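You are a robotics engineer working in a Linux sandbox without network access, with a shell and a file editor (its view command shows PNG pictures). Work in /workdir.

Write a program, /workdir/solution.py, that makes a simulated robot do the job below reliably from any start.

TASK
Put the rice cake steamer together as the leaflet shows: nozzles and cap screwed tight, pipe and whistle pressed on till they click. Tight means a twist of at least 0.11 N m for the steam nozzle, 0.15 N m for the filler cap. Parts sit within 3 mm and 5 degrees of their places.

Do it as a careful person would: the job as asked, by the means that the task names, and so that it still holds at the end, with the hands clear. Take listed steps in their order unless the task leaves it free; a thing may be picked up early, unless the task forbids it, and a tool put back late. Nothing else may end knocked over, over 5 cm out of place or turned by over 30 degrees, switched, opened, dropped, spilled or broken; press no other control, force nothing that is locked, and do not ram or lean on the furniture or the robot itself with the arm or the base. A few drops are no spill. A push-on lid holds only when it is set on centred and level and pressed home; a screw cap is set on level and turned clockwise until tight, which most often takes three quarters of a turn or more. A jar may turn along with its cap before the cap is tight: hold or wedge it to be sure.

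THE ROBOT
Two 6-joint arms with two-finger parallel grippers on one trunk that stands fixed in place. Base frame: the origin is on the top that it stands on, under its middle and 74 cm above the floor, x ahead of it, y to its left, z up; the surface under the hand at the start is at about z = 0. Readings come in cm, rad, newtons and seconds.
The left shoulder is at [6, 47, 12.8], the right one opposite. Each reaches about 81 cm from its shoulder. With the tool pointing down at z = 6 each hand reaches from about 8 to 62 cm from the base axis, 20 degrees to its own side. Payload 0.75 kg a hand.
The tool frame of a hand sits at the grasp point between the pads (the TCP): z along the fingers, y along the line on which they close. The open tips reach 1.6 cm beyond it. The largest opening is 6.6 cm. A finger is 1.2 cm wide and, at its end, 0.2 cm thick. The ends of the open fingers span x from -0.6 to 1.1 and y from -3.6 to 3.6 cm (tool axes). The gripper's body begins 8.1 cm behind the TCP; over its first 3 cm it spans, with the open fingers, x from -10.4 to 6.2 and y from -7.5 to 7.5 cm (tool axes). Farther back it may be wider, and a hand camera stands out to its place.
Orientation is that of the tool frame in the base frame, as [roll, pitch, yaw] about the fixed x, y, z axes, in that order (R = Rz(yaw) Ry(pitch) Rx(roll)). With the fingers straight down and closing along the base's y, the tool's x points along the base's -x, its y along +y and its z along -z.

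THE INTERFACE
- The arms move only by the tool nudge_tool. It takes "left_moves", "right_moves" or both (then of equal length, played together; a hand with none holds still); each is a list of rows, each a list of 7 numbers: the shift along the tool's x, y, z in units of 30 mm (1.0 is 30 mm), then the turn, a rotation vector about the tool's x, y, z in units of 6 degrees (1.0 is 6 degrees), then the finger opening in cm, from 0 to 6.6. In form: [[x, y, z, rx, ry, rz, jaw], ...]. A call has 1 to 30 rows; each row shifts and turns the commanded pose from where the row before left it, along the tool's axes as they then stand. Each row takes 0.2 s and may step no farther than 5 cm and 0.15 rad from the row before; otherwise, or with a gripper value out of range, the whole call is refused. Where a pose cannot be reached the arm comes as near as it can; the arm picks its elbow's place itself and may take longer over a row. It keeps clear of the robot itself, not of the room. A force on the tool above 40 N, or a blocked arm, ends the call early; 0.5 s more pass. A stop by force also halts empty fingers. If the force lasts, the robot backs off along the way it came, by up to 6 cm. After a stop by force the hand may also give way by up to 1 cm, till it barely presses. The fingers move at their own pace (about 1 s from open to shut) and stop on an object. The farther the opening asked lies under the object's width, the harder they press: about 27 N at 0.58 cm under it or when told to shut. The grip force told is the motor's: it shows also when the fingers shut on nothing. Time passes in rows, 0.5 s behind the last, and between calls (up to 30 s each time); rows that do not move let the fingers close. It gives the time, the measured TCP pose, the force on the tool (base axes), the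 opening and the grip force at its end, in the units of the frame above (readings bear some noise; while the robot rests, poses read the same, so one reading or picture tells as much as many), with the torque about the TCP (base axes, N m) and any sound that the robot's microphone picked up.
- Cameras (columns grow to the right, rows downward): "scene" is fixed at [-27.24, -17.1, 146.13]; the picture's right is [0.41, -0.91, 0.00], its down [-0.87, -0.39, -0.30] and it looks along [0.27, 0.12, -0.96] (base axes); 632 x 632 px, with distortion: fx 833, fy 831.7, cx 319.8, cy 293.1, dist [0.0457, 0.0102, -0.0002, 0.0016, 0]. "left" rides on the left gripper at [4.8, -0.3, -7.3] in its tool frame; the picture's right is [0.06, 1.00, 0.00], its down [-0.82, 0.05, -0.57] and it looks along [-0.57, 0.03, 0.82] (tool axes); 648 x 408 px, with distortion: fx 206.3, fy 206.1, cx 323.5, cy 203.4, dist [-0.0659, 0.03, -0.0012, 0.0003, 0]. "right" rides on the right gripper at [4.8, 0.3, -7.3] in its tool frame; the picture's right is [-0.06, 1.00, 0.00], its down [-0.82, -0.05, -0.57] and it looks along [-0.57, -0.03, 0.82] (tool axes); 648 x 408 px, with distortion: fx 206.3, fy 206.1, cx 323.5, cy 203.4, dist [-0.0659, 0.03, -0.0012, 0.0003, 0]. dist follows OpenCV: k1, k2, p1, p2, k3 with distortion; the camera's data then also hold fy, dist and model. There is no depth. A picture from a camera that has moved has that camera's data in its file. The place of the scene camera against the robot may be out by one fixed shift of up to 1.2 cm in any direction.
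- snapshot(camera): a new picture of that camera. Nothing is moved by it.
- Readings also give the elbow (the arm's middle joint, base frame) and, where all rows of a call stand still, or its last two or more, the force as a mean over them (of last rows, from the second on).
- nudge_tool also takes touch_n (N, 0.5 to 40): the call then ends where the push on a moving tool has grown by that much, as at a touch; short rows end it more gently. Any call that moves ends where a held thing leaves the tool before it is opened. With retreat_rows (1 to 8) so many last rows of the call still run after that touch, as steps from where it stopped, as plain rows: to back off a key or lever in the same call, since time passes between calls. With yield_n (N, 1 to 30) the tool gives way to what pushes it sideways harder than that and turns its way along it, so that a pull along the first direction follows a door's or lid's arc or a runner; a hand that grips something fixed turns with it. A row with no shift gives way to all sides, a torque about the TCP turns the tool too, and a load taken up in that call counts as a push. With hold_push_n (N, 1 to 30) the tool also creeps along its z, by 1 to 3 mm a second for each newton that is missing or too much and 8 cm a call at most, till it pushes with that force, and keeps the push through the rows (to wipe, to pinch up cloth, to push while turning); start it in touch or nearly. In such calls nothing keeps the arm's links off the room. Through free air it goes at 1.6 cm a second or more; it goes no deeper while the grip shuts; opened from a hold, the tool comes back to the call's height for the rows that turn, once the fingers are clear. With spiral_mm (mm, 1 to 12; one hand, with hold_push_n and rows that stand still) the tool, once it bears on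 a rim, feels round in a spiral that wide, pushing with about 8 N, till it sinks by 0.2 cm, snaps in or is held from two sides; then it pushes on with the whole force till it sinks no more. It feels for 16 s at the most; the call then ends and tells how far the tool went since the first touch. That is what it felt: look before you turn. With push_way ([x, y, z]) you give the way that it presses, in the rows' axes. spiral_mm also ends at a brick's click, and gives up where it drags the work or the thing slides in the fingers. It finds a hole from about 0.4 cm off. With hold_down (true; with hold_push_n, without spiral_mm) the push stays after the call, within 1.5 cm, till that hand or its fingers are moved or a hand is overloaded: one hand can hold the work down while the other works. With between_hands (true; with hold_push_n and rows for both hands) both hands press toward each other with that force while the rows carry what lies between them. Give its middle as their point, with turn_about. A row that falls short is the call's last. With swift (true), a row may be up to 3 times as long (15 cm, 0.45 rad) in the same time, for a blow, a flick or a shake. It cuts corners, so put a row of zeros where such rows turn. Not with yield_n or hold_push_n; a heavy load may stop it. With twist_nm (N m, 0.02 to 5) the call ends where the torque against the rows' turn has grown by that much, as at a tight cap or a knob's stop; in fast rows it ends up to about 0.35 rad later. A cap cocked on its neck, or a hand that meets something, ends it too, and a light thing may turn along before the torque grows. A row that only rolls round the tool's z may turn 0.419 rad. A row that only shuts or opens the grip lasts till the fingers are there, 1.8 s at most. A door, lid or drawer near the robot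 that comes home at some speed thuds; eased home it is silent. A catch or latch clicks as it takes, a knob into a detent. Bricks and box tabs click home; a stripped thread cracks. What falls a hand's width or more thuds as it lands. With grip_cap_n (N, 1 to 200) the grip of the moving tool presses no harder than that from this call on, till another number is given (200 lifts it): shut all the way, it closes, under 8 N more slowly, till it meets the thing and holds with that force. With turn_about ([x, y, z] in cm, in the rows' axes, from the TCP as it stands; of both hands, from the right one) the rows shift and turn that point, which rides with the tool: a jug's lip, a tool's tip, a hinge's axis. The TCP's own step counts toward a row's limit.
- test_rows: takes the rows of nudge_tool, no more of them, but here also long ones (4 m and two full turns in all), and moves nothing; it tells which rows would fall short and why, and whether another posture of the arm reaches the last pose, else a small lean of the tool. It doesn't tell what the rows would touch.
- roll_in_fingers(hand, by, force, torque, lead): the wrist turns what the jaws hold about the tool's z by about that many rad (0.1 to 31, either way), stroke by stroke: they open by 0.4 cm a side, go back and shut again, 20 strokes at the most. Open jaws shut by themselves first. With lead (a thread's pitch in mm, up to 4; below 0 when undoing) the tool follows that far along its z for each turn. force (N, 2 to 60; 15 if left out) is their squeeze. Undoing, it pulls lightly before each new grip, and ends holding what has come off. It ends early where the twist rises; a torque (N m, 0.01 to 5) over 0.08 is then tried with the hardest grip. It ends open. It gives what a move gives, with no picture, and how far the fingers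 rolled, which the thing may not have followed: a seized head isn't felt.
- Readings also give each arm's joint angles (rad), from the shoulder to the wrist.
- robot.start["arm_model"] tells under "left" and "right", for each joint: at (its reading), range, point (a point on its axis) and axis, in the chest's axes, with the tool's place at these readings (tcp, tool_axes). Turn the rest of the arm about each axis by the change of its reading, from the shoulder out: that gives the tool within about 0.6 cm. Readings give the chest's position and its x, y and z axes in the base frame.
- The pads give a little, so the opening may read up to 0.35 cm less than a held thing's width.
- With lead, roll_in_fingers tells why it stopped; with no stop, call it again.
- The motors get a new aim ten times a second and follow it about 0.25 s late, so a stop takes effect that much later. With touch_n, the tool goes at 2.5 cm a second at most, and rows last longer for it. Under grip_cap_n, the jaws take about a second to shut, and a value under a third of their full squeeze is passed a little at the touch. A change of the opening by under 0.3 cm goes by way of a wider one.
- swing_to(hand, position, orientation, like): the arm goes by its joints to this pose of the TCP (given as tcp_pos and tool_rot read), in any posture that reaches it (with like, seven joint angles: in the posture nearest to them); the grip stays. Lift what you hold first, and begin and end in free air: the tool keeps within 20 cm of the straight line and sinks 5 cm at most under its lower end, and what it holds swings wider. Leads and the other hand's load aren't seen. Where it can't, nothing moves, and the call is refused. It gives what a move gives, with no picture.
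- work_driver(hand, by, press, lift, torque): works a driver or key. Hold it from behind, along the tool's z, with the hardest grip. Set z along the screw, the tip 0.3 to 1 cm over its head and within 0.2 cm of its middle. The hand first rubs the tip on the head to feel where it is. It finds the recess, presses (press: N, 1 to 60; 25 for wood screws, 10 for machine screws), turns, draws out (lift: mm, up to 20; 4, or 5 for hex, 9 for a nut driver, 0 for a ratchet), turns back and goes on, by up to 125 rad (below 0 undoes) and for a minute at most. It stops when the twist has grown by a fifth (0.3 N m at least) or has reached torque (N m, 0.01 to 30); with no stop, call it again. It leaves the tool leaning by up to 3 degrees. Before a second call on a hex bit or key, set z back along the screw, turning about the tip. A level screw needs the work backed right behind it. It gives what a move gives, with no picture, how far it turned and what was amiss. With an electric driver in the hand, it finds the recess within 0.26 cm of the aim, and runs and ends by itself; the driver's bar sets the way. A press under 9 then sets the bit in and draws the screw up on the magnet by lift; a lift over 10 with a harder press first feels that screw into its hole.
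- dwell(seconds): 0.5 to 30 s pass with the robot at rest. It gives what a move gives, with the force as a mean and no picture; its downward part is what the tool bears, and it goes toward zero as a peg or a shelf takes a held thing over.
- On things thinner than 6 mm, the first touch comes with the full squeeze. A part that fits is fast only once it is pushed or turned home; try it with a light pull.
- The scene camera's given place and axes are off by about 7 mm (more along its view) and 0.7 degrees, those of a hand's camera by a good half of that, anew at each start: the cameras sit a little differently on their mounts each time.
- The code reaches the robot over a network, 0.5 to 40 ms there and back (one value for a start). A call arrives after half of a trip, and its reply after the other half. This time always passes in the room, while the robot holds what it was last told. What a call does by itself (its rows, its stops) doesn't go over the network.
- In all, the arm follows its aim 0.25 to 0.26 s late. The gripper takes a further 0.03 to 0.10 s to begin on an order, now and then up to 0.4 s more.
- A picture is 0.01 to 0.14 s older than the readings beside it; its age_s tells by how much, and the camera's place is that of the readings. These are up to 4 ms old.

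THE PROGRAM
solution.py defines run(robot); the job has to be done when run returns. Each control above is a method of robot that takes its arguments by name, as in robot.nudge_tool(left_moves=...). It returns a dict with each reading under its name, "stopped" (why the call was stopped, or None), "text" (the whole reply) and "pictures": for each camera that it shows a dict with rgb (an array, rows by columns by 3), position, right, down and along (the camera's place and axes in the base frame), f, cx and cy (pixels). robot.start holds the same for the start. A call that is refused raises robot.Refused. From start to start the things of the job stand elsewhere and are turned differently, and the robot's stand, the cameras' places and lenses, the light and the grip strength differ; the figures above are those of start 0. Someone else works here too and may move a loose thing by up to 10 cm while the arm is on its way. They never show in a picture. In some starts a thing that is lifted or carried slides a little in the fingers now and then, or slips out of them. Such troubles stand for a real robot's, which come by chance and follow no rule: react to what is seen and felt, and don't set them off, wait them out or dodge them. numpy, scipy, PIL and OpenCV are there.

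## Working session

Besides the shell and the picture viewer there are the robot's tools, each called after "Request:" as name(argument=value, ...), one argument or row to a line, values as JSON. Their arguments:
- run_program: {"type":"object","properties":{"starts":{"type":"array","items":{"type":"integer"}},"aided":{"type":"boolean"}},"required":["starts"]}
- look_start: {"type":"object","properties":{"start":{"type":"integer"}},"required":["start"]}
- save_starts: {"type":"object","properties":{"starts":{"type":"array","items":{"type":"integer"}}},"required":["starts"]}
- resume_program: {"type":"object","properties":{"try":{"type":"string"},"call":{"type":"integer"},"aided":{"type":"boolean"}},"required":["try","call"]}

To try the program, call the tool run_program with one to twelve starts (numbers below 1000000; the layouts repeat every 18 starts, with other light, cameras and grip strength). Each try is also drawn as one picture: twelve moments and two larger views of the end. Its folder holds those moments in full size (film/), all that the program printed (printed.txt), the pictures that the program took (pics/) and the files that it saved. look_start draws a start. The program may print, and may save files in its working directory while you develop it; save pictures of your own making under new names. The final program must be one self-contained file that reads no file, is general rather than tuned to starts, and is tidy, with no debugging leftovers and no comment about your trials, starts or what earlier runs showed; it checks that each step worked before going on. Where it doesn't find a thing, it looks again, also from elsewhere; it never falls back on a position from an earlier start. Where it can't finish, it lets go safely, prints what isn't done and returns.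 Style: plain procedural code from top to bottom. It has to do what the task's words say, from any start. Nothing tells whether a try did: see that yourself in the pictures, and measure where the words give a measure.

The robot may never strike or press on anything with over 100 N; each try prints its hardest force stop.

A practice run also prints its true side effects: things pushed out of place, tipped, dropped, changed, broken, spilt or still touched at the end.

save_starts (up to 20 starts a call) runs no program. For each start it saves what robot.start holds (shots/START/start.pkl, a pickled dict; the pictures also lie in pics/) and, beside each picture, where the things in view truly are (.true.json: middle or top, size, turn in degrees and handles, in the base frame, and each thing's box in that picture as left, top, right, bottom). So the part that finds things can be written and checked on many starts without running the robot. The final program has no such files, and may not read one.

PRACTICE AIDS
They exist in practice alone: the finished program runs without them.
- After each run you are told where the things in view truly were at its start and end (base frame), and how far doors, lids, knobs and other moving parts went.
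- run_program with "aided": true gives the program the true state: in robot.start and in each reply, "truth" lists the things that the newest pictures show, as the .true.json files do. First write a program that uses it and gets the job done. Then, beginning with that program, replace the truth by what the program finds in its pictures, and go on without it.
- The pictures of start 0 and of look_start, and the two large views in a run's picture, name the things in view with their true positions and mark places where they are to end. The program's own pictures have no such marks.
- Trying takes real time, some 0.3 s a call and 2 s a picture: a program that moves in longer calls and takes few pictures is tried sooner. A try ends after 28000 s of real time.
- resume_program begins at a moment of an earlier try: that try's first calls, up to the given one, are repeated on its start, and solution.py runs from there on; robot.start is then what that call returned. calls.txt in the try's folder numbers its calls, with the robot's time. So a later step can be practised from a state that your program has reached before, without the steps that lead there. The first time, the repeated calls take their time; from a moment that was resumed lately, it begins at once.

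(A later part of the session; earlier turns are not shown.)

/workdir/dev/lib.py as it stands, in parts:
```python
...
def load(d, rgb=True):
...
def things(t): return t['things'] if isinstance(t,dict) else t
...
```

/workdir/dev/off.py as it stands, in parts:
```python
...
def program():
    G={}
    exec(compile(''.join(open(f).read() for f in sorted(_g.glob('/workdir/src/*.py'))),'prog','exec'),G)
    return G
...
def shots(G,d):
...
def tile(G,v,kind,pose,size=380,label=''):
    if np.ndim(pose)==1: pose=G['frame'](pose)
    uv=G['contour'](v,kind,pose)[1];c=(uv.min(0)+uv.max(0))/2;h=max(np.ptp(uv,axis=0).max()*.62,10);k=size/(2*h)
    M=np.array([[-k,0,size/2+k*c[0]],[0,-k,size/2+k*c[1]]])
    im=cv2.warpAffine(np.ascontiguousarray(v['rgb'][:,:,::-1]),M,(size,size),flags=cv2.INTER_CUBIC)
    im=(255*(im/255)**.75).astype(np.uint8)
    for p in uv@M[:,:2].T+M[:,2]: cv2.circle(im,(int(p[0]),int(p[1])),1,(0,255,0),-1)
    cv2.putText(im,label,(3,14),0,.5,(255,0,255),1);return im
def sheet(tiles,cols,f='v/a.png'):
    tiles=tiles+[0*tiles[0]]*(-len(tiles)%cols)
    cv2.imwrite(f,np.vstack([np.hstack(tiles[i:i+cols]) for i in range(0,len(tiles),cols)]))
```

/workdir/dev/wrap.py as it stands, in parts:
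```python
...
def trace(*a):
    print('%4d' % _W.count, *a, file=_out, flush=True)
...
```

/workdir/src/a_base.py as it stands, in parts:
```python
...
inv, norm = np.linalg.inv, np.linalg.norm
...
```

```bash
cd /workdir; cat > dev/calls.py <<'E'
# usage: calls.py run n0 n1 : tool pose relative to the boiler for each call
from dev.off import *
import pickle
G=program();d=sys.argv[1];n0,n1=map(int,sys.argv[2:4]);name=sys.argv[4] if len(sys.argv)>4 else None
log,_=load(d,False);st=None
for e in log:
    if e.get('state'): st=e['state']
    if n0<=e['n']<=n1 and e['call'] not in('test_rows',):
        a,w=pickle.loads(st);G['arms'].clear();G['arms'].update(a);G['world'].clear();G['world'].update(w)
        if e['call']=='snapshot':
            print(e['n'],'snapshot',[(t['name'],t['centre'],t['tilt']) for t in things(e['r'].get('truth',[])) if name and name in t['name']]);continue
        r=e['r'];G['world']['heard']='';G['note'](r);h=w['busy'];arm=G['arms'][h];T=np.linalg.inv(w['boiler'])@G['tool_now'](arm)
        rows=e['kw'].get(h+'_moves',[])
        print(e['n'],e['call'],len(rows),'t %.1f'%r['clock'],'tcp',T[:3,3],'foot',arm['held'] and G['held_foot'](arm),'F',r[h+'_contact_force'],'w',r[h+'_grip_width'],r[h+'_grip_force'],'tz',r[h+'_ft_torque'][2],r.get('heard') or '',(r['stopped'] or '')[:70])
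E
export PYTHONPATH=/workdir; python3 dev/calls.py 028_start0 530 539 whistle; python3 dev/calls.py 028_start7 545 552 whistle;python3 dev/calls.py 028_start1 513 536 whistle
cat > t43.py <<'E'
from dev.off import *
G=program();tiles=[]
for d,ns in (('028_start0',(533,539,544,556)),('028_start7',(547,552,557,568)),('028_start1',(514,516,526,536))):
  for n,arm,v in shots(G,d):
    if n in ns: tiles.append(tile(G,v,'mould',G['raised'](v['tool']@arm['held']['grip'],-3)@G['frame']([0,0,0]),300,d[4:]+' %d'%n) if 0 else cv2.resize(v['rgb'][110:300,230:420,::-1][::-1,::-1],(300,300),interpolation=cv2.INTER_CUBIC))
sheet(tiles,4)
E
python3 t43.py
```

```text
Traceback (most recent call last):
  File "/workdir/dev/calls.py", line 2, in <module>
    from dev.off import *
  File "/workdir/dev/off.py", line 1, in <module>
    from dev.lib import *
  File "/workdir/dev/lib.py", line 1, in <module>
    import numpy as np, cv2, pickle, glob, json, os, sys
ModuleNotFoundError: No module named 'cv2'
Traceback (most recent call last):
  File "/workdir/dev/calls.py", line 2, in <module>
    from dev.off import *
  File "/workdir/dev/off.py", line 1, in <module>
    from dev.lib import *
  File "/workdir/dev/lib.py", line 1, in <module>
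    import numpy as np, cv2, pickle, glob, json, os, sys
ModuleNotFoundError: No module named 'cv2'
Traceback (most recent call last):
  File "/workdir/dev/calls.py", line 2, in <module>
    from dev.off import *
  File "/workdir/dev/off.py", line 1, in <module>
    from dev.lib import *
  File "/workdir/dev/lib.py", line 1, in <module>
    import numpy as np, cv2, pickle, glob, json, os, sys
ModuleNotFoundError: No module named 'cv2'
Traceback (most recent call last):
  File "/workdir/t43.py", line 1, in <module>
    from dev.off import *
  File "/workdir/dev/off.py", line 1, in <module>
    from dev.lib import *
  File "/workdir/dev/lib.py", line 1, in <module>
    import numpy as np, cv2, pickle, glob, json, os, sys
ModuleNotFoundError: No module named 'cv2'
```

View /workdir/v/a.png

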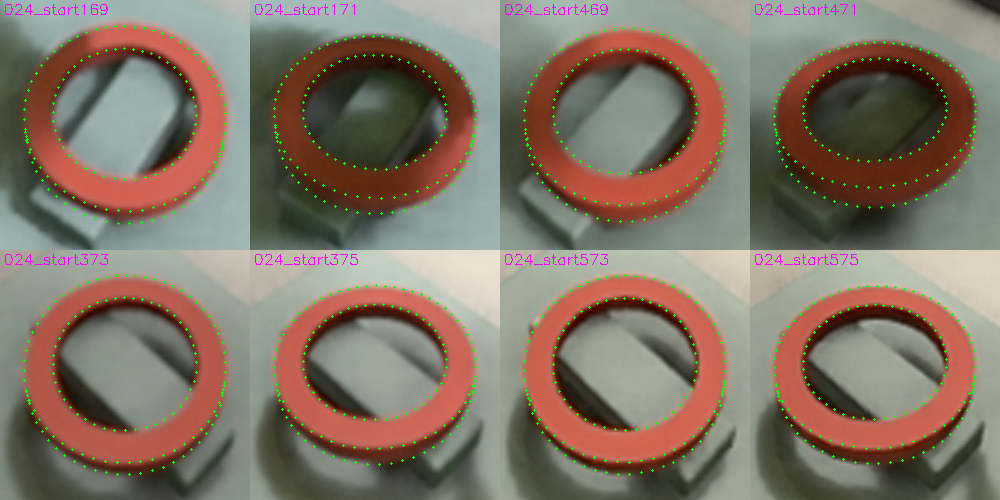

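```bash
cd /workdir; mv dev/calls.py calls.py; python3 calls.py 028_start0 530 539 whistle; python3 calls.py 028_start7 545 552 whistle;python3 calls.py 028_start1 513 536 whistle; python3 t43.py
```

```text
530 nudge_tool 4 t 963.2 tcp [ 4.22 -6.44 18.82] foot [ 4.09 -6.71 16.77] F [-0.3, -2.3, -3.4] w 2.1 27.4 tz -0.02  
531 nudge_tool 4 t 964.5 tcp [ 4.21 -6.4  17.3 ] foot [ 4.09 -6.67 15.25] F [-0.8, -2.1, -2.0] w 2.1 26.9 tz 0.01  
532 nudge_tool 3 t 965.7 tcp [ 4.09 -6.34 17.34] foot [ 3.96 -6.6  15.29] F [-0.5, -0.3, -1.5] w 2.1 27.5 tz -0.02  
533 snapshot [('whistle pipe', [22.3, -7.3, 11.7], 0)]
534 nudge_tool 8 t 967.9 tcp [ 4.2  -6.32 16.18] foot [ 4.06 -6.57 14.11] F [2.0, 4.8, 15.0] w 2.09 27.0 tz 0.03  
535 nudge_tool 4 t 969.3 tcp [ 4.17 -6.32 15.95] foot [ 4.03 -6.57 13.88] F [2.1, 2.9, 13.2] w 2.08 27.2 tz 0.06  
536 nudge_tool 4 t 970.6 tcp [ 4.05 -6.35 15.19] foot [ 3.88 -6.62 13.12] F [2.5, 7.5, 6.4] w 1.95 26.8 tz -0.04  
537 nudge_tool 4 t 972.0 tcp [ 4.04 -6.38 15.19] foot [ 3.88 -6.65 13.13] F [2.2, 6.5, -3.5] w 1.95 26.9 tz -0.04  
538 nudge_tool 4 t 973.4 tcp [ 4.04 -6.4  15.19] foot [ 3.88 -6.67 13.13] F [4.2, 6.8, -0.7] w 1.95 27.1 tz 0.01  
539 snapshot [('whistle pipe', [22.3, -7.3, 11.7], 0)]
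545 nudge_tool 3 t 969.3 tcp [ 4.04 -6.35 17.29] foot [ 3.95 -6.7  15.31] F [-1.0, -1.1, -0.8] w 2.11 33.3 tz -0.02  
546 nudge_tool 3 t 970.4 tcp [ 4.   -6.25 17.34] foot [ 3.92 -6.59 15.36] F [0.2, -0.7, -1.0] w 2.11 32.5 tz -0.06  
547 snapshot [('whistle pipe', [18.9, -3.1, 11.7], 0)]
548 nudge_tool 8 t 972.6 tcp [ 4.11 -6.16 16.04] foot [ 4.05 -6.45 14.01] F [-0.1, 5.0, 11.8] w 2.09 33.0 tz -0.05  
549 nudge_tool 4 t 973.9 tcp [ 4.12 -6.18 15.88] foot [ 4.06 -6.48 13.85] F [2.1, 4.0, 15.4] w 2.1 32.8 tz -0.01  
550 nudge_tool 4 t 975.3 tcp [ 4.11 -6.22 15.78] foot [ 4.04 -6.52 13.76] F [0.5, -5.6, 11.4] w 2.1 33.1 tz 0.03  
551 nudge_tool 3 t 976.4 tcp [ 4.12 -6.28 15.73] foot [ 4.04 -6.58 13.71] F [1.9, -3.0, 16.0] w 2.1 33.1 tz 0.01 snap 
552 snapshot [('whistle pipe', [18.9, -3.1, 11.7], 0)]
513 nudge_tool 4 t 932.0 tcp [ 4.12 -6.3  17.34] foot [ 4.11 -6.61 15.23] F [1.8, 3.6, 0.9] w 2.1 33.4 tz -0.01  
514 snapshot [('whistle pipe', [21.9, -4.4, 11.7], 0)]
515 nudge_tool 8 t 934.2 tcp [ 4.11 -6.35 16.93] foot [ 4.09 -6.63 14.8 ] F [0.9, 0.8, 20.8] w 2.1 33.4 tz 0.04  
516 snapshot [('whistle pipe', [21.9, -4.4, 11.7], 0)]
517 nudge_tool 3 t 935.5 tcp [ 4.11 -6.32 16.93] foot [ 4.1  -6.58 14.78] F [0.8, -0.1, 22.1] w 2.1 32.7 tz 0.03  
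518 nudge_tool 8 t 937.6 tcp [ 4.13 -6.39 21.85] foot [ 4.12 -6.66 19.71] F [-1.3, -4.9, -5.2] w 2.1 32.9 tz -0.02  
520 nudge_tool 4 t 939.1 tcp [ 4.5  -4.1  20.01] foot [ 4.49 -4.39 17.87] F [-0.9, -2.0, -1.4] w 2.1 33.5 tz 0.01  
521 snapshot [('whistle pipe', [21.9, -4.4, 11.7], 0)]
522 nudge_tool 4 t 940.5 tcp [ 4.03 -6.26 18.86] foot [ 4.02 -6.53 16.72] F [1.2, 2.9, -0.3] w 2.1 33.4 tz -0.04  
523 nudge_tool 4 t 941.9 tcp [ 4.02 -6.37 17.37] foot [ 4.02 -6.64 15.23] F [0.0, 1.1, -0.9] w 2.1 32.6 tz 0.02  
524 snapshot [('whistle pipe', [21.9, -4.4, 11.7], 0)]
525 nudge_tool 8 t 944.1 tcp [ 4.   -6.31 16.49] foot [ 3.99 -6.58 14.34] F [0.6, 3.8, 2.6] w 2.1 32.4 tz 0.0  
526 snapshot [('whistle pipe', [21.9, -4.4, 11.7], 0)]
527 nudge_tool 3 t 945.2 tcp [ 3.99 -6.25 15.92] foot [ 3.98 -6.52 13.77] F [1.1, 4.7, 12.9] w 2.1 32.7 tz 0.02 snap 
528 nudge_tool 8 t 947.4 tcp [ 4.01 -6.3  20.76] foot [ 4.   -6.58 18.61] F [-1.9, -4.9, -4.5] w 2.1 33.0 tz 0.0 pop 
530 nudge_tool 4 t 948.9 tcp [ 4.48 -3.98 20.04] foot [ 4.44 -4.3  17.89] F [-1.5, -4.8, -4.1] w 2.1 33.0 tz -0.03  
531 snapshot [('whistle pipe', [21.9, -4.4, 11.7], 0)]
532 nudge_tool 4 t 950.3 tcp [ 4.03 -6.25 18.85] foot [ 4.   -6.55 16.7 ] F [1.2, -0.1, -1.0] w 2.1 33.2 tz -0.02  
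533 nudge_tool 4 t 951.7 tcp [ 3.98 -6.29 17.45] foot [ 3.94 -6.59 15.3 ] F [-1.1, -2.3, -2.2] w 2.1 32.8 tz -0.03  
534 snapshot [('whistle pipe', [21.9, -4.4, 11.7], 0)]
535 nudge_tool 8 t 953.9 tcp [ 4.02 -6.23 15.9 ] foot [ 3.98 -6.53 13.74] F [0.4, 3.2, 12.3] w 2.1 33.1 tz 0.05 snap 
536 snapshot [('whistle pipe', [21.9, -4.4, 11.7], 0)]
```

View /workdir/v/a.png

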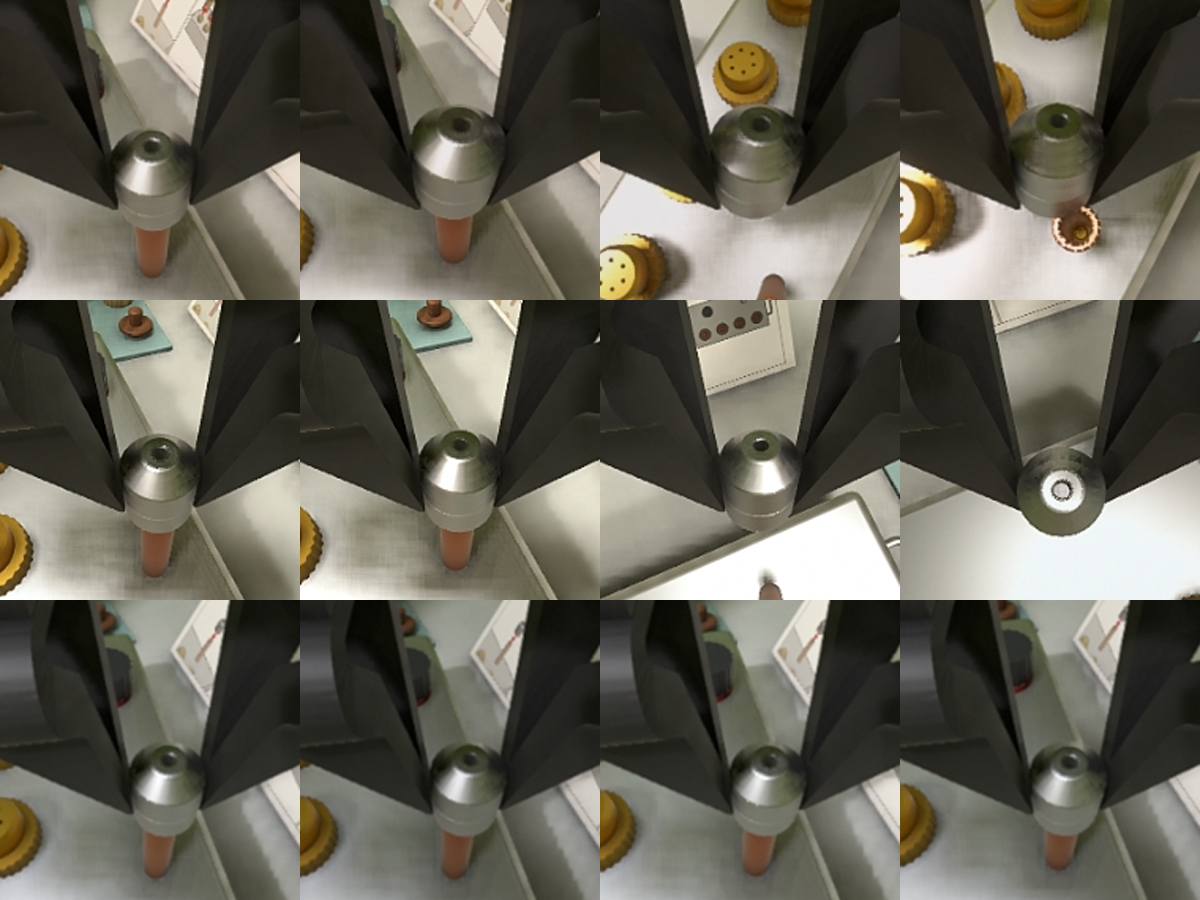

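```bash
cd /workdir; cat > t43.py <<'E'
from dev.off import *
G=program();tiles=[]
G['SHAPES']['whistle'].update(wall=[(1.08, 0), (1.08, 2.15), (0.5, 2.7)], bore=0.2, rims=[1,2])
for d,ns in (('028_start0',(520,522,526,533)),('028_start7',(535,539,547)),('028_start1',(504,508,514,539)),('028_start2',())):
  for n,arm,v in shots(G,d):
    if n in ns:
        W=G['world']
        T=v['tool']@arm['held']['grip'] if arm['held'] else G['frame'](G['foot_of']([p for p in W['parts']+W['fittings'] if p['kind']=='whistle'][0]))
        T2,q,_=G['fit'](v,'whistle',T,np.array([.1,.1,.1,.02,.02,0]),(4,3,1.5,1.25))
        tiles.append(tile(G,v,'whistle',T2,330,d[4:]+' %d q%.2f'%(n,q)));print(n,T2[:3,3]-T[:3,3],T2[:2,2])
sheet(tiles,4)
E
python3 t43.py
```

```text
520 [-0.02 -0.02  0.02] [-0.  0.]
522 [ 0.01 -0.02  0.02] [-0.01  0.  ]
526 [-0.1   0.09 -0.05] [0.01 0.01]
533 [-0.    0.01 -0.02] [-0.01  0.01]
535 [-0.01  0.01 -0.01] [0. 0.]
539 [ 0.01  0.03 -0.07] [0.01 0.01]
547 [-0.    0.01 -0.03] [-0.01  0.01]
504 [-0.03  0.02  0.01] [0. 0.]
508 [-0.01  0.08 -0.05] [0.   0.01]
514 [-0.    0.02 -0.03] [-0.    0.01]
539 [ 0.02 -0.02  0.02] [0.01 0.01]
```

View /workdir/v/a.png

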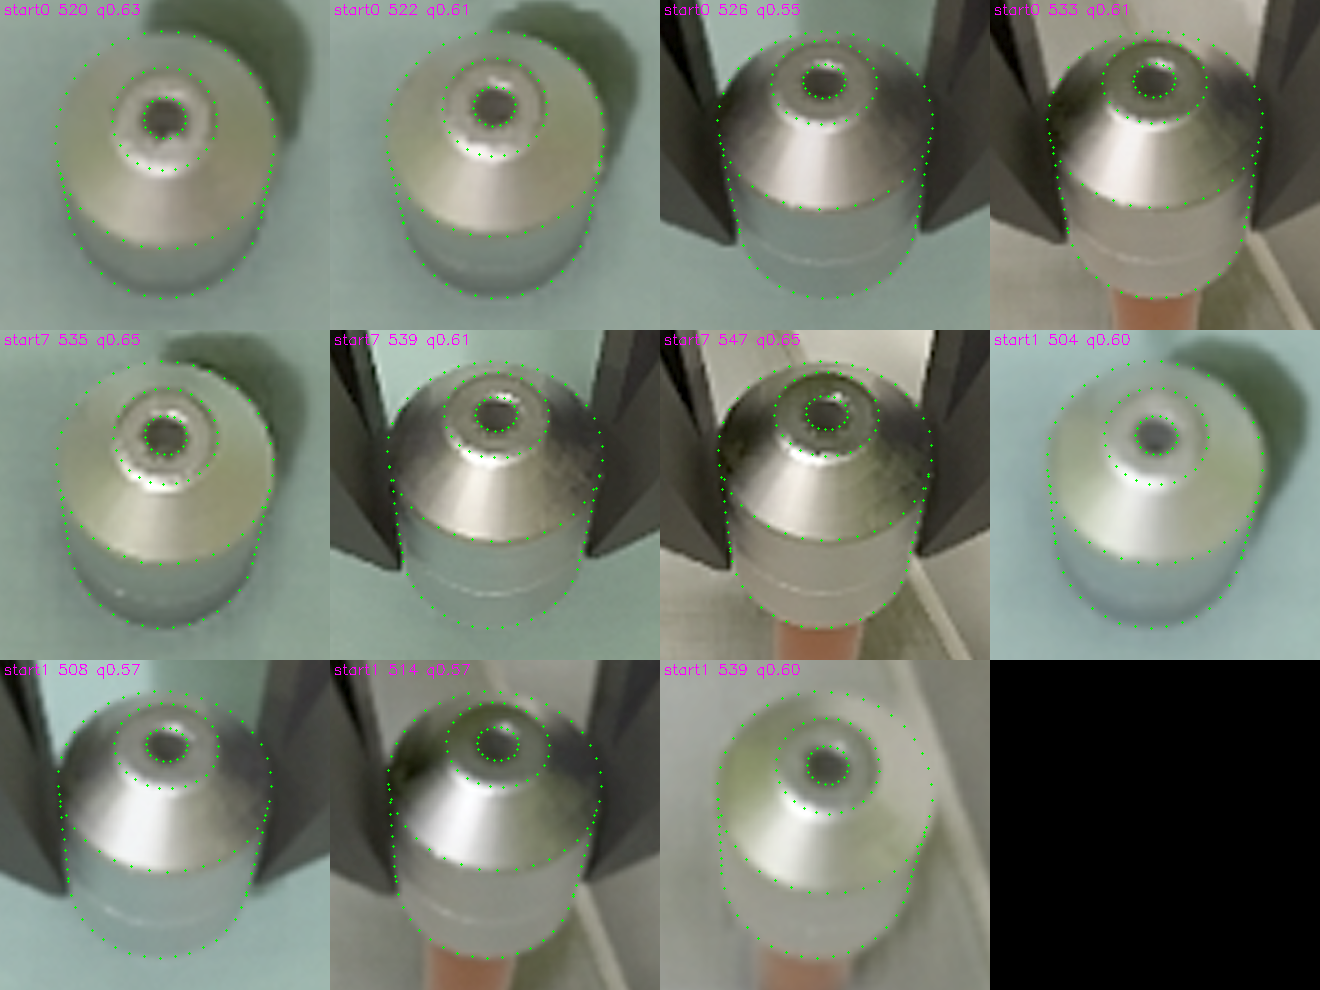

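```bash
cd /workdir; cat > seg.sh <<'E'
#!/bin/bash
awk "/mark $2\$/{f=1} /mark $3\$/{f=0} f" /workdir/runs/$1/trace.txt | cut -c1-150
E
chmod +x seg.sh; ./seg.sh 028_start6 s6 s7 | tail -22; python3 calls.py 028_start6 475 480 pipe; ./seg.sh 028_start6 s11 s16 | head -70; python3 - <<'E'
from dev.lib import *
log,_=load('028_start6',False);last=None
for e in log:
    if e['n']>620:
        if e['r'].get('heard'): print(e['n'],e['call'],e['r']['heard'])
        t=e['r'].get('truth')
        if e['call']=='snapshot' and t and e['n']<760: print(e['n'],[(x['centre'],x['tilt']) for x in things(t) if 'bamboo' in x['name'] and (x['centre'][1]>5 or x['tilt']>2)])
E
```

```text
 461   seen (array([ 0.08, -0.03]), array([0.74, 1.  , 0.63]))
 463   seen (array([-0.  , -0.01]), array([0.77, 1.  , 0.63]))
 468   grip [-0.1  -0.05  0.01] [ 0.3 -0.1] q 0.72 w 1.18
 471   grip [-0.14 -0.02  0.44] [-2.1  0.2] q 0.62 w 1.18
 471   boiler ['*-0.05-0.03j', '-0.04-0.04j', '-0.04-0.02j']
 476   grip [ 0.03 -0.03 -0.02] [-0.2  0.3] q 0.62 w 1.18
 478   grip [ 0.37 -0.02 -0.18] [-5.2  0.2] q 0.57 w 1.12
 478   lowered [0.01 0.12 1.04] to 0.00 tilt 0.06 
 478 TROUBLE the pipe did not go home
 483   grip [ 0.05  0.04 -0.07] [ 0.1 -0.2] q 0.69 w 1.11
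 483   boiler ['*0.01-0.02j', '0.05-0.03j', '0.05-0.00j']
 488   grip [ 0.04 -0.01 -0.06] [0.1 0.1] q 0.65 w 1.11
 490   grip [ 0.17 -0.03 -0.14] [-4.1  0.2] q 0.60 w 1.08
 490   lowered [0.14 0.42 1.19] to 0.00 tilt 0.04 
 490 TROUBLE the pipe did not go home
 495   grip [-0.09  0.03 -0.01] [1.2 0.1] q 0.63 w 1.07
 495   boiler ['*-0.00+0.02j', '0.01-0.01j', '0.02+0.02j']
 500   grip [ 0.05 -0.   -0.1 ] [ 2.5 -0.1] q 0.69 w 1.07
 504   grip [-0.04 -0.    0.01] [ 0.2 -0. ] q 0.67 w 1.07
 506   grip [ 0.01  0.01 -0.  ] [-0.2 -0.1] q 0.69 w 1.07
 506   lowered [ 0.1   0.13 -0.11] to 0.00 tilt 0.00 snap
 509   sits (array([0.05, 0.02]), array([0.66, 1.  , 0.93]))
475 nudge_tool 3 t 860.4 tcp [ 3.87 -6.69 15.54] foot [ 3.81 -6.81 10.5 ] F [-0.4, -0.6, -1.9] w 1.18 33.1 tz -0.03  
476 snapshot [('whistle pipe', [20.5, -8.6, 13.7], 2)]
477 nudge_tool 9 t 862.7 tcp [ 4.09 -6.24 14.76] foot [ 4.13 -6.07  9.29] F [1.7, 3.8, 20.4] w 1.12 32.8 tz -0.01  
478 snapshot [('whistle pipe', [20.6, -8.2, 13.1], 3)]
479 nudge_tool 3 t 863.9 tcp [ 4.09 -6.24 14.74] foot [ 4.15 -6.12  9.29] F [1.2, 5.0, 20.0] w 1.11 33.0 tz 0.02  
480 nudge_tool 8 t 866.0 tcp [ 4.07 -6.26 19.79] foot [ 4.13 -6.13 14.33] F [-0.2, -1.0, -1.9] w 1.11 32.7 tz 0.01  
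 637 == mark s11
 638 pick mould [ 5.9 33.4  0.8] left yaw -96 lean 0
 640   seen (array([-0.05,  0.06]), array([0.76, 1.  , 0.74]))
 642   seen (array([0.01, 0.  ]), array([0.71, 1.  , 0.8 ]))
 646   grip [-0.02 -0.01  0.05] [0.2 0. ] q 0.71 w 4.00
 649   grip [ 0.01 -0.01 -0.  ] [ 0. -0.] q 0.67 w 4.00
 649   boiler ['*0.01+0.00j']
 654   grip [-0.    0.    0.01] [ 0. -0.] q 0.66 w 4.00
 656   grip [ 0.01  0.01 -0.02] [ 0.  -0.1] q 0.64 w 4.00
 656   lowered [-0.08  0.05  0.05] to 0.00 tilt 0.00 
 659   sits (array([-0.05,  0.02]), array([0.74, 1.  , 0.78]))
 659 == mark s12
 660 pick lid [26.6 22.3  0.8] left yaw -42 lean 35
 662   seen (array([ 0.04, -0.02]), array([0.57, 1.  , 0.9 ]))
 665   seen (array([-0.03,  0.05]), array([0.52, 1.  , 0.87]))
 671   grip [-0.05  0.04 -0.05] [ 3.9 -0.1] q 0.46 w 1.65
 674   grip [-0.06 -0.01 -0.  ] [1.8 0.2] q 0.47 w 1.65
 674   boiler ['*0.05+0.01j']
 680   grip [-0.05  0.01  0.05] [ 1.  -0.3] q 0.49 w 1.65
 682   grip [-0.18 -0.01  0.16] [-1.1  0.1] q 0.52 w 1.65
 682   lowered [-0.08 -0.28  0.1 ] to 0.00 tilt 0.02 
 685   sits (array([-0.02, -0.03]), array([0.56, 1.  , 0.85]))
 685 == mark s13
 686 pick lid [19.3 23.3  0.8] left yaw -60 lean 15
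 688   seen (array([ 0.02, -0.  ]), array([0.71, 1.  , 0.87]))
 690   seen (array([0.01, 0.03]), array([0.63, 1.  , 0.86]))
 694   grip [ 0.01 -0.09  0.03] [0.5 0.2] q 0.63 w 1.63
 697   grip [-0.01 -0.01 -0.01] [0.3 0.2] q 0.54 w 1.63
 697   boiler ['0.00-0.13j', '*0.01-0.12j']
 702   grip [-0.   -0.01 -0.01] [0.3 0.2] q 0.55 w 1.63
 704   grip [ 0.01 -0.01 -0.36] [-0.1  1.2] q 0.54 w 1.60
 704   lowered [-0.12  0.02  0.07] to 0.00 tilt 0.02 
 707   sits (array([-0.04, -0.07]), array([0.52, 1.  , 0.84]))
 707 == mark s14
 708 pick lid [12.  24.4  0.8] left yaw -78 lean 0
 710   seen (array([-0.,  0.]), array([0.76, 1.  , 0.85]))
 713   seen (array([-0.02,  0.  ]), array([0.72, 0.99, 0.78]))
 718   grip [0.04 0.05 0.01] [ 1.2 -0.4] q 0.69 w 1.65
 719   travel [10.5 -0.9 22.7] room 0.4 6 4
 721   grip [-0.01 -0.01  0.  ] [0.2 0.3] q 0.67 w 1.65
 721   boiler ['0.01+0.05j', '*-0.02+0.11j', '0.02+0.02j', '-0.02-0.04j']
 726   grip [ 0.03 -0.02 -0.04] [ 0.2 -0.1] q 0.60 w 1.65
 728   grip [-0.05  0.01 -0.24] [ 1.2 -0. ] q 0.64 w 1.62
 728   lowered [-0.03 -0.03  0.06] to 0.00 tilt 0.02 
 731   sits (array([ 0.05, -0.02]), array([0.73, 1.  , 0.73]))
 731 == mark s15
 732 pick lid [ 4.7 25.6  0.8] left yaw -96 lean 0
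 732   travel [ 4.7 25.2 10.4] room -0.9 0 0
 734   seen (array([-0.01, -0.01]), array([0.7 , 1.  , 0.82]))
 737   seen (array([-0.01, -0.01]), array([0.72, 1.  , 0.71]))
 741   grip [ 0.02  0.04 -0.  ] [ 1.  -0.2] q 0.72 w 1.65
 744   grip [-0.02  0.   -0.22] [ 1.  -0.1] q 0.69 w 1.60
 744   boiler ['-0.00-0.15j', '0.05-0.05j']
 747   grip [ 0.01  0.   -0.04] [ 0.2 -0.1] q 0.73 w 1.60
 747   boiler ['-0.01-0.03j', '0.01+0.01j']
 748   travel [ 9.   7.5 22.4] room -1.3 0 0
 750   grip [-0.  0. -0.] [-0.1  0.1] q 0.72 w 1.60
 750   boiler ['-0.02-0.00j']
 753   grip [ 0. -0.  0.] [-0.  0.] q 0.72 w 1.60
 753   boiler ['0.01-0.01j']
 754   travel [15.3  8.9 22.4] room -0.8 0 0
 756   grip [ 0.01 -0.01 -0.02] [0.  0.1] q 0.72 w 1.60
 756   boiler ['0.00+0.16j', '0.02+0.02j']
 756 TROUBLE the place of the lid is not in sight
 761   grip [ 0. -0.  0.] [0. 0.] q 0.72 w 1.60
 761   boiler ['-0.04-0.10j', '0.00-0.03j']
 764   grip [-0.  0.  0.] [ 0.1 -0. ] q 0.73 w 1.60
 764   boiler ['-0.00-0.00j', '0.00+0.03j']
 765   travel [ 9.   7.5 22.4] room -1.3 0 0
 767   grip [-0.    0.01  0.  ] [-0.1  0. ] q 0.72 w 1.60
624 [([13.0, 32.3, 7.2], 0), ([5.8, 33.4, 4.3], 0)]
627 [([5.8, 33.4, 4.3], 0)]
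632 [([5.8, 33.4, 4.3], 0)]
634 [([5.8, 33.4, 4.3], 0)]
637 [([5.8, 33.4, 4.3], 0)]
640 [([5.8, 33.4, 4.3], 0)]
642 [([5.8, 33.4, 4.3], 0)]
646 [([5.8, 33.5, 7.2], 0)]
649 [([13.8, 6.4, 17.9], 0)]
654 [([11.8, 7.4, 15.0], 0)]
656 [([11.7, 7.5, 13.1], 1)]
659 [([11.7, 7.5, 13.1], 0)]
662 [([11.7, 7.5, 13.1], 0)]
665 [([11.7, 7.5, 13.1], 0)]
671 [([11.7, 7.5, 13.1], 0)]
674 [([11.7, 7.5, 13.1], 0)]
680 [([11.7, 7.5, 13.1], 0)]
682 [([11.7, 7.5, 13.1], 0)]
685 [([11.7, 7.5, 13.1], 0)]
688 [([11.7, 7.5, 13.1], 0)]
690 [([11.7, 7.5, 13.1], 0)]
694 [([11.7, 7.5, 13.1], 0)]
697 [([11.7, 7.5, 13.1], 0)]
702 [([11.7, 7.5, 13.1], 0)]
704 [([11.7, 7.5, 13.1], 0)]
707 [([11.7, 7.5, 13.1], 0)]
710 [([11.7, 7.5, 13.1], 0)]
713 [([11.7, 7.5, 13.1], 0)]
718 [([11.7, 7.5, 13.1], 0)]
721 [([11.7, 7.5, 13.1], 0)]
726 [([11.7, 7.5, 13.1], 0)]
728 [([11.7, 7.5, 13.1], 0)]
731 [([11.7, 7.5, 13.1], 0)]
733 nudge_tool thud, thud
734 [([-28.5, 17.4, -67.3], 92)]
737 [([-22.8, 17.6, -70.5], 180)]
741 [([-22.8, 17.6, -70.5], 180)]
744 [([-22.8, 17.6, -70.5], 180)]
747 [([-22.8, 17.6, -70.5], 180)]
750 [([-22.8, 17.6, -70.5], 180)]
753 [([-22.8, 17.6, -70.5], 180)]
756 [([-22.8, 17.6, -70.5], 180)]
```

```bash
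cd /workdir; cat > t44.py <<'E'
# tiles of the held part with the grip as measured after each snapshot
from dev.off import *
G=program();G['trace']=lambda *a:print(*a);tiles=[]
for spec in sys.argv[1:]:
  d,ns=spec.split(':');ns=list(map(int,ns.split(',')))
  for n,arm,v in shots(G,d):
    if n in ns:
        print(d,n,end=' ')
        try: G['measure_grip'](arm,v)
        except G['Trouble'] as t: print(t)
        k=arm['held']['kind'];T=v['tool']@arm['held']['grip']
        tiles.append(tile(G,v,k,T,330,d[4:]+' %d'%n))
sheet(tiles,4)
E
python3 t44.py 028_start6:468,471,476,478,483,488,490,504
```

```text
028_start6 468   grip [-0.1  -0.05  0.01] [ 0.3 -0.1] q 0.72 w 1.18
028_start6 471   grip [-0.14 -0.02  0.44] [-2.1  0.2] q 0.62 w 1.18
028_start6 476   grip [ 0.03 -0.03 -0.02] [-0.2  0.3] q 0.62 w 1.18
028_start6 478   grip [ 0.37 -0.02 -0.18] [-5.2  0.2] q 0.57 w 1.12
028_start6 483   grip [ 0.05  0.04 -0.07] [ 0.1 -0.2] q 0.69 w 1.11
028_start6 488   grip [ 0.04 -0.01 -0.06] [0.1 0.1] q 0.65 w 1.11
028_start6 490   grip [ 0.17 -0.03 -0.14] [-4.1  0.2] q 0.60 w 1.08
028_start6 504   grip [-0.04 -0.    0.01] [ 0.2 -0. ] q 0.67 w 1.07
```

View /workdir/v/a.png

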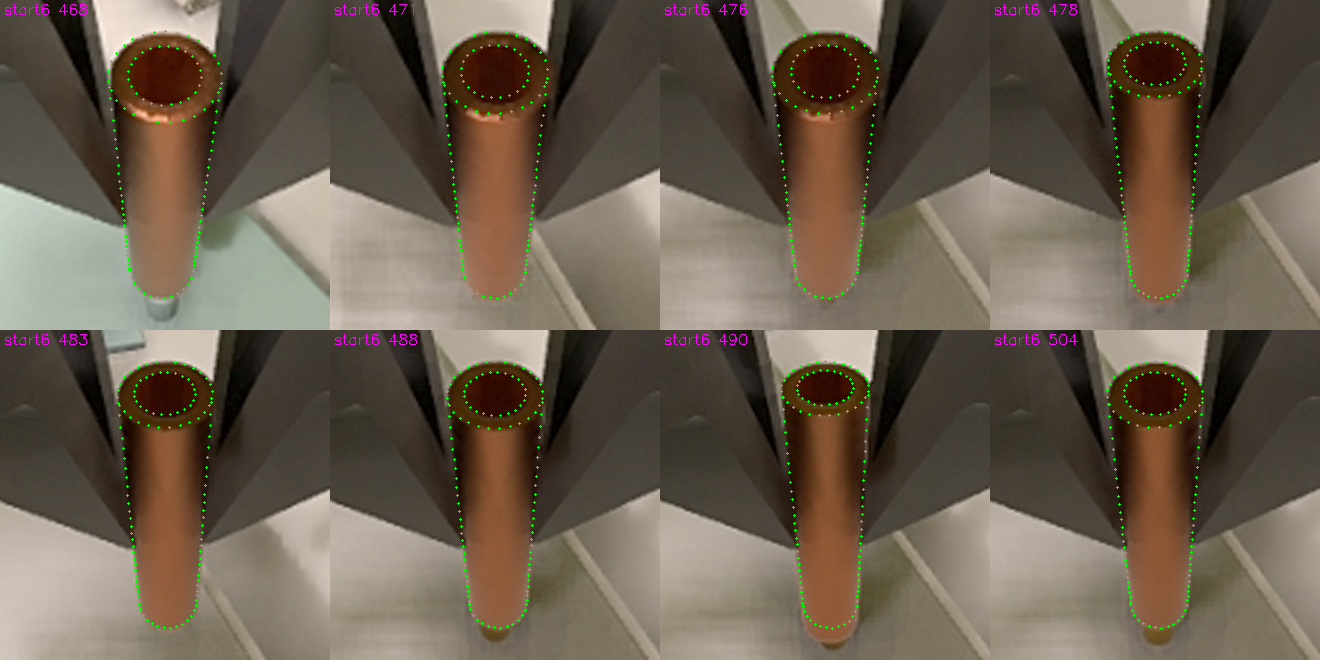

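```bash
cd /workdir; for x in "8 331 nozzle" "16 351 nozzle" "10 110 cap" "8 668 lid" "16 752 lid" "8 519 whistle" "7 87 ring"; do set -- $x; echo "== $x"; awk -v n=$2 '$1>=n-19 && $1<=n && /grip|lowered|pick/' runs/028_start$1/trace.txt | cut -c1-100; python3 calls.py 028_start$1 $(($2-3)) $2 $3 | cut -c1-250 | sed "s/'steam nozzle', //g; s/'mould lid', //g"; done; ./seg.sh 028_start16 s13 s14
```

```text
== 8 331 nozzle
 322   grip [-0.01  0.02  0.03] [-0.4 -0. ] q 0.58 w 3.90
 325   grip [ 0.   -0.01  0.01] [-0.2  0.1] q 0.58 w 3.90
 329   grip [-0.01  0.01  0.  ] [ 0.1 -0.1] q 0.58 w 3.90
 331   grip [ 0.11  0.   -0.15] [-5.1 -0.6] q 0.56 w 3.82
 331   lowered [0.06 0.24 0.49] to 0.00 tilt 0.08 
328 nudge_tool 3 t 604.0 tcp [-3.28 -2.95 11.64] foot [-3.35 -3.28  9.81] F [0.4, 1.0, -0.4] w 3.9 17.7 tz -0.03  
329 snapshot [([10.7, 12.0, 9.7], 0), ([10.8, 5.4, 9.7], 0), ([11.1, -1.2, 11.1], 1), ([5.8, -21.4, 2.1], 0)]
330 nudge_tool 6 t 606.2 tcp [-3.28 -2.64 11.06] foot [-3.34 -2.95  9.22] F [1.4, 4.6, 16.7] w 3.82 18.5 tz 0.01  
331 snapshot [([10.7, 12.0, 9.7], 0), ([10.8, 5.4, 9.7], 0), ([11.2, -0.9, 10.7], 4), ([5.8, -21.4, 2.1], 0)]
== 16 351 nozzle
 341   grip [-0.    0.07 -0.06] [-0.4  0.1] q 0.62 w 3.92
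 344   grip [ 0. -0. -0.] [-0.   0.1] q 0.62 w 3.92
 349   grip [-0.   -0.01  0.02] [-0.1  0. ] q 0.60 w 3.92
 351   grip [ 0.08  0.01 -0.12] [-3.2  0.3] q 0.61 w 3.92
 351   lowered [-0.12  0.09  0.53] to 0.00 tilt 0.05 
348 nudge_tool 3 t 518.9 tcp [-3.45  3.46 11.57] foot [-3.51  3.12  9.76] F [-0.3, -5.1, -2.6] w 3.92 18.7 tz 0.0  
349 snapshot [([11.9, 7.9, 9.7], 0), ([11.9, 1.2, 11.1], 0), ([10.9, -26.4, 2.1], 0), ([3.6, -26.2, 2.1], 0)]
350 nudge_tool 6 t 520.7 tcp [-3.44  3.78 11.11] foot [-3.51  3.47  9.3 ] F [0.0, 2.0, 12.3] w 3.92 19.1 tz -0.05  
351 snapshot [([11.9, 7.9, 9.7], 0), ([11.9, 1.4, 10.7], 2), ([10.9, -26.4, 2.1], 0), ([3.6, -26.2, 2.1], 0)]
== 10 110 cap
  93 pick cap [ 12.6 -29.7   0.8] right yaw 138 lean 25
 101   grip [-0.   -0.06  0.04] [-0.   0.1] q 0.65 w 3.61
 104   grip [ 0.02 -0.    0.02] [-0.2  0.1] q 0.63 w 3.61
 108   grip [ 0.02 -0.01 -0.03] [-0.2  0. ] q 0.57 w 3.61
 110   grip [ 0.02 -0.01 -0.01] [-0.8  0.4] q 0.56 w 3.61
 110   lowered [-0.06  0.22  0.62] to 0.00 tilt 0.00 
107 nudge_tool 3 t 177.8 tcp [ 3.84  6.09 13.07] foot [ 3.95  6.49 10.6 ] F [-0.4, -1.4, -1.4] w 3.61 19.7 tz 0.01  
108 snapshot [('filler cap', [20.5, 9.0, 11.7], 0)]
109 nudge_tool 7 t 179.7 tcp [ 3.82  6.44 12.61] foot [ 3.93  6.88 10.12] F [0.5, 3.9, 13.5] w 3.61 19.0 tz -0.01  
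110 snapshot [('filler cap', [20.5, 9.3, 11.2], 0)]
== 8 668 lid
 651 pick lid [17.7 25.   0.8] left yaw -60 lean 15
 660   grip [-0.02  0.13  0.06] [0.4 0. ] q 0.59 w 1.62
 663   grip [-0.29  0.01 -0.19] [15.6 -0.4] q 0.56 w 1.62
 666   grip [0.02 0.   0.05] [-0.1  0.2] q 0.51 w 1.62
 668   grip [-0.07 -0.01  0.02] [1.1 0.2] q 0.60 w 1.62
 668   lowered [ 0.03 -0.    0.65] to 0.00 tilt 0.04 
665 nudge_tool 4 t 1109.8 tcp [-3.55 -3.85 19.93] foot [-3.55 -3.05 16.69] F [0.0, -1.5, -0.8] w 1.62 9.9 tz -0.06  
666 snapshot [([11.3, -8.0, 17.4], 0), ([10.9, -1.6, 18.2], 16), ([9.5, 25.0, 2.4], 0), ([2.1, 25.1, 2.4], 0)]
667 nudge_tool 6 t 1111.6 tcp [-3.42 -3.71 19.57] foot [-3.38 -3.26 16.5 ] F [2.4, -12.4, 10.8] w 1.62 10.3 tz -0.05  
668 snapshot [([11.3, -8.0, 17.4], 0), ([10.9, -1.5, 17.8], 13), ([9.5, 25.0, 2.4], 0), ([2.1, 25.1, 2.4], 0)]
== 16 752 lid
 737   grip [-0.27 -0.02  0.36] [11.5  0.3] q 0.55 w 1.63
 740   grip [ 0.03 -0.   -0.02] [-0.7 -0. ] q 0.51 w 1.63
 750   grip [ 0.03  0.   -0.  ] [-0.2 -0.2] q 0.47 w 1.63
 752   grip [ 0.02  0.01 -0.02] [-0.4  0. ] q 0.49 w 1.63
 752   lowered [0.03 0.05 0.36] to 0.00 tilt 0.00 
749 nudge_tool 3 t 1150.1 tcp [-3.43 -9.71 20.55] foot [-3.43 -9.95 16.9 ] F [0.7, -4.1, 2.5] w 1.63 9.9 tz 0.0  
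750 snapshot [([12.2, -12.3, 18.5], 12), ([15.8, 23.3, 2.4], 0), ([8.5, 24.2, 2.4], 0), ([1.1, 25.0, 2.4], 0)]
751 nudge_tool 7 t 1152.0 tcp [-3.36 -9.65 19.79] foot [-3.39 -9.91 16.16] F [2.7, -15.4, 6.7] w 1.63 9.3 tz -0.05  
752 snapshot [([12.2, -12.3, 17.8], 11), ([15.8, 23.3, 2.4], 0), ([8.5, 24.2, 2.4], 0), ([1.1, 25.0, 2.4], 0)]
== 8 519 whistle
 508   grip [ 0.01 -0.    0.03] [-0.6 -0.6] q 0.56 w 2.06
 511   grip [ 0.    0.01 -0.  ] [-0.1 -0.1] q 0.42 w 2.06
 517   grip [ 0.01 -0.01  0.01] [-0.  -0.1] q 0.55 w 2.06
 519   grip [-0.    0.01 -0.  ] [-0.1 -0.4] q 0.55 w 2.06
 519   lowered [-0.   -0.1   0.97] to 0.00 tilt 0.02 
516 nudge_tool 3 t 925.1 tcp [ 4.11 -6.29 17.36] foot [ 4.   -6.7  15.25] F [0.4, 2.8, -0.8] w 2.06 31.6 tz 0.0  
517 snapshot [('whistle pipe', [18.5, -4.5, 11.7], 0)]
518 nudge_tool 8 t 927.3 tcp [ 4.1  -6.33 16.91] foot [ 4.  -6.7 14.8] F [1.1, 1.9, 20.7] w 2.06 31.8 tz 0.01  
519 snapshot [('whistle pipe', [18.5, -4.5, 11.7], 0)]
== 7 87 ring
  77   grip [-0.03  0.02 -0.  ] [-1.2 -1.8] q 0.84 w 3.58
  80   grip [0.01 0.01 0.02] [ 0.1 -0.2] q 0.72 w 3.58
  83   grip [ 0.   -0.   -0.01] [ 0. -0.] q 0.72 w 3.58
  85   grip [-0.   -0.    0.01] [-0.  0.] q 0.75 w 3.58
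  85   lowered [-0.01 -0.    1.31] to 1.15 tilt 0.00 
  87   grip [-0.    0.   -0.01] [ 0.5 -0.1] q 0.56 w 3.58
  87   lowered [0.   0.   0.78] to 0.43 tilt 0.02 
84 nudge_tool 7 t 149.2 tcp [ 3.85  6.19 11.31] foot [3.99 6.6  9.73] F [1.8, 5.3, 0.7] w 3.58 22.9 tz 0.0  
85 snapshot [('sealing ring', [18.3, 10.4, 10.0], 0)]
86 nudge_tool 5 t 150.7 tcp [ 3.87  6.18 10.76] foot [4.01 6.6  9.19] F [1.2, 4.1, 4.8] w 3.58 22.4 tz -0.01  
87 snapshot [('sealing ring', [18.3, 10.4, 9.4], 1)]
 766 == mark s13
 767 pick lid [15.6 23.5  0.8] left yaw -66 lean 15
 767   travel [15.6 23.6 10.6] room 0.8 0 6
 769   seen (array([-0.03, -0.03]), array([0.66, 1.  , 0.86]))
 772   seen (array([0.02, 0.01]), array([0.61, 1.  , 0.89]))
 777   grip [ 0.02 -0.03  0.15] [0.8 0.5] q 0.59 w 1.68
 780   grip [-0.   -0.01  0.01] [0.3 0.2] q 0.53 w 1.68
 780   boiler ['0.08+0.02j', '*0.02-0.04j']
 785   grip [-0.26  0.01  0.07] [14.1  0.1] q 0.48 w 1.68
 793   unsettled [-0.04  0.06 -0.7 ] 0.8329339456247203
 793 TROUBLE the hand does not get to its place
 796   yaw 126 room -0.2
 796   travel [10.3 -2.9 23.1] room -1.9 0 0
 798   grip [-0.72  0.04 -0.4 ] [13.9 -1. ] q 0.65 w 1.59
 798   boiler ['-0.01-0.12j', '*0.04-0.01j']
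 807   unsettled [ 0.02 -0.05  0.44] 0.34235728748830324
 808   grip [ 0.01 -0.02  0.03] [-0.   0.1] q 0.67 w 1.59
 810   grip [-0.23  0.   -0.1 ] [ 1.1 -0.1] q 0.65 w 1.58
 810   lowered [-0.05  0.06  0.  ] to 0.00 tilt 0.01 
 813   sits (array([-0.06, -0.02]), array([0.8 , 0.89, 0.76]))
```

```bash
cd /workdir; cat > t45.py <<'E'
# tiles: held part with the grip as it was before the measurement
from dev.off import *
G=program();G['trace']=lambda *a:print(*a);tiles=[]
for spec in sys.argv[1:]:
  d,ns=spec.split(':');ns=list(map(int,ns.split(',')))
  for n,arm,v in shots(G,d):
    if n in ns:
        k=arm['held']['kind'];T=v['tool']@arm['held']['grip']
        tiles.append(tile(G,v,k,T,400,d[4:]+' %d'%n))
sheet(tiles,3)
E
python3 t45.py 028_start8:660,663 028_start16:737,777,785 028_start6:671,718,741,694
```

```text
(no output)
```

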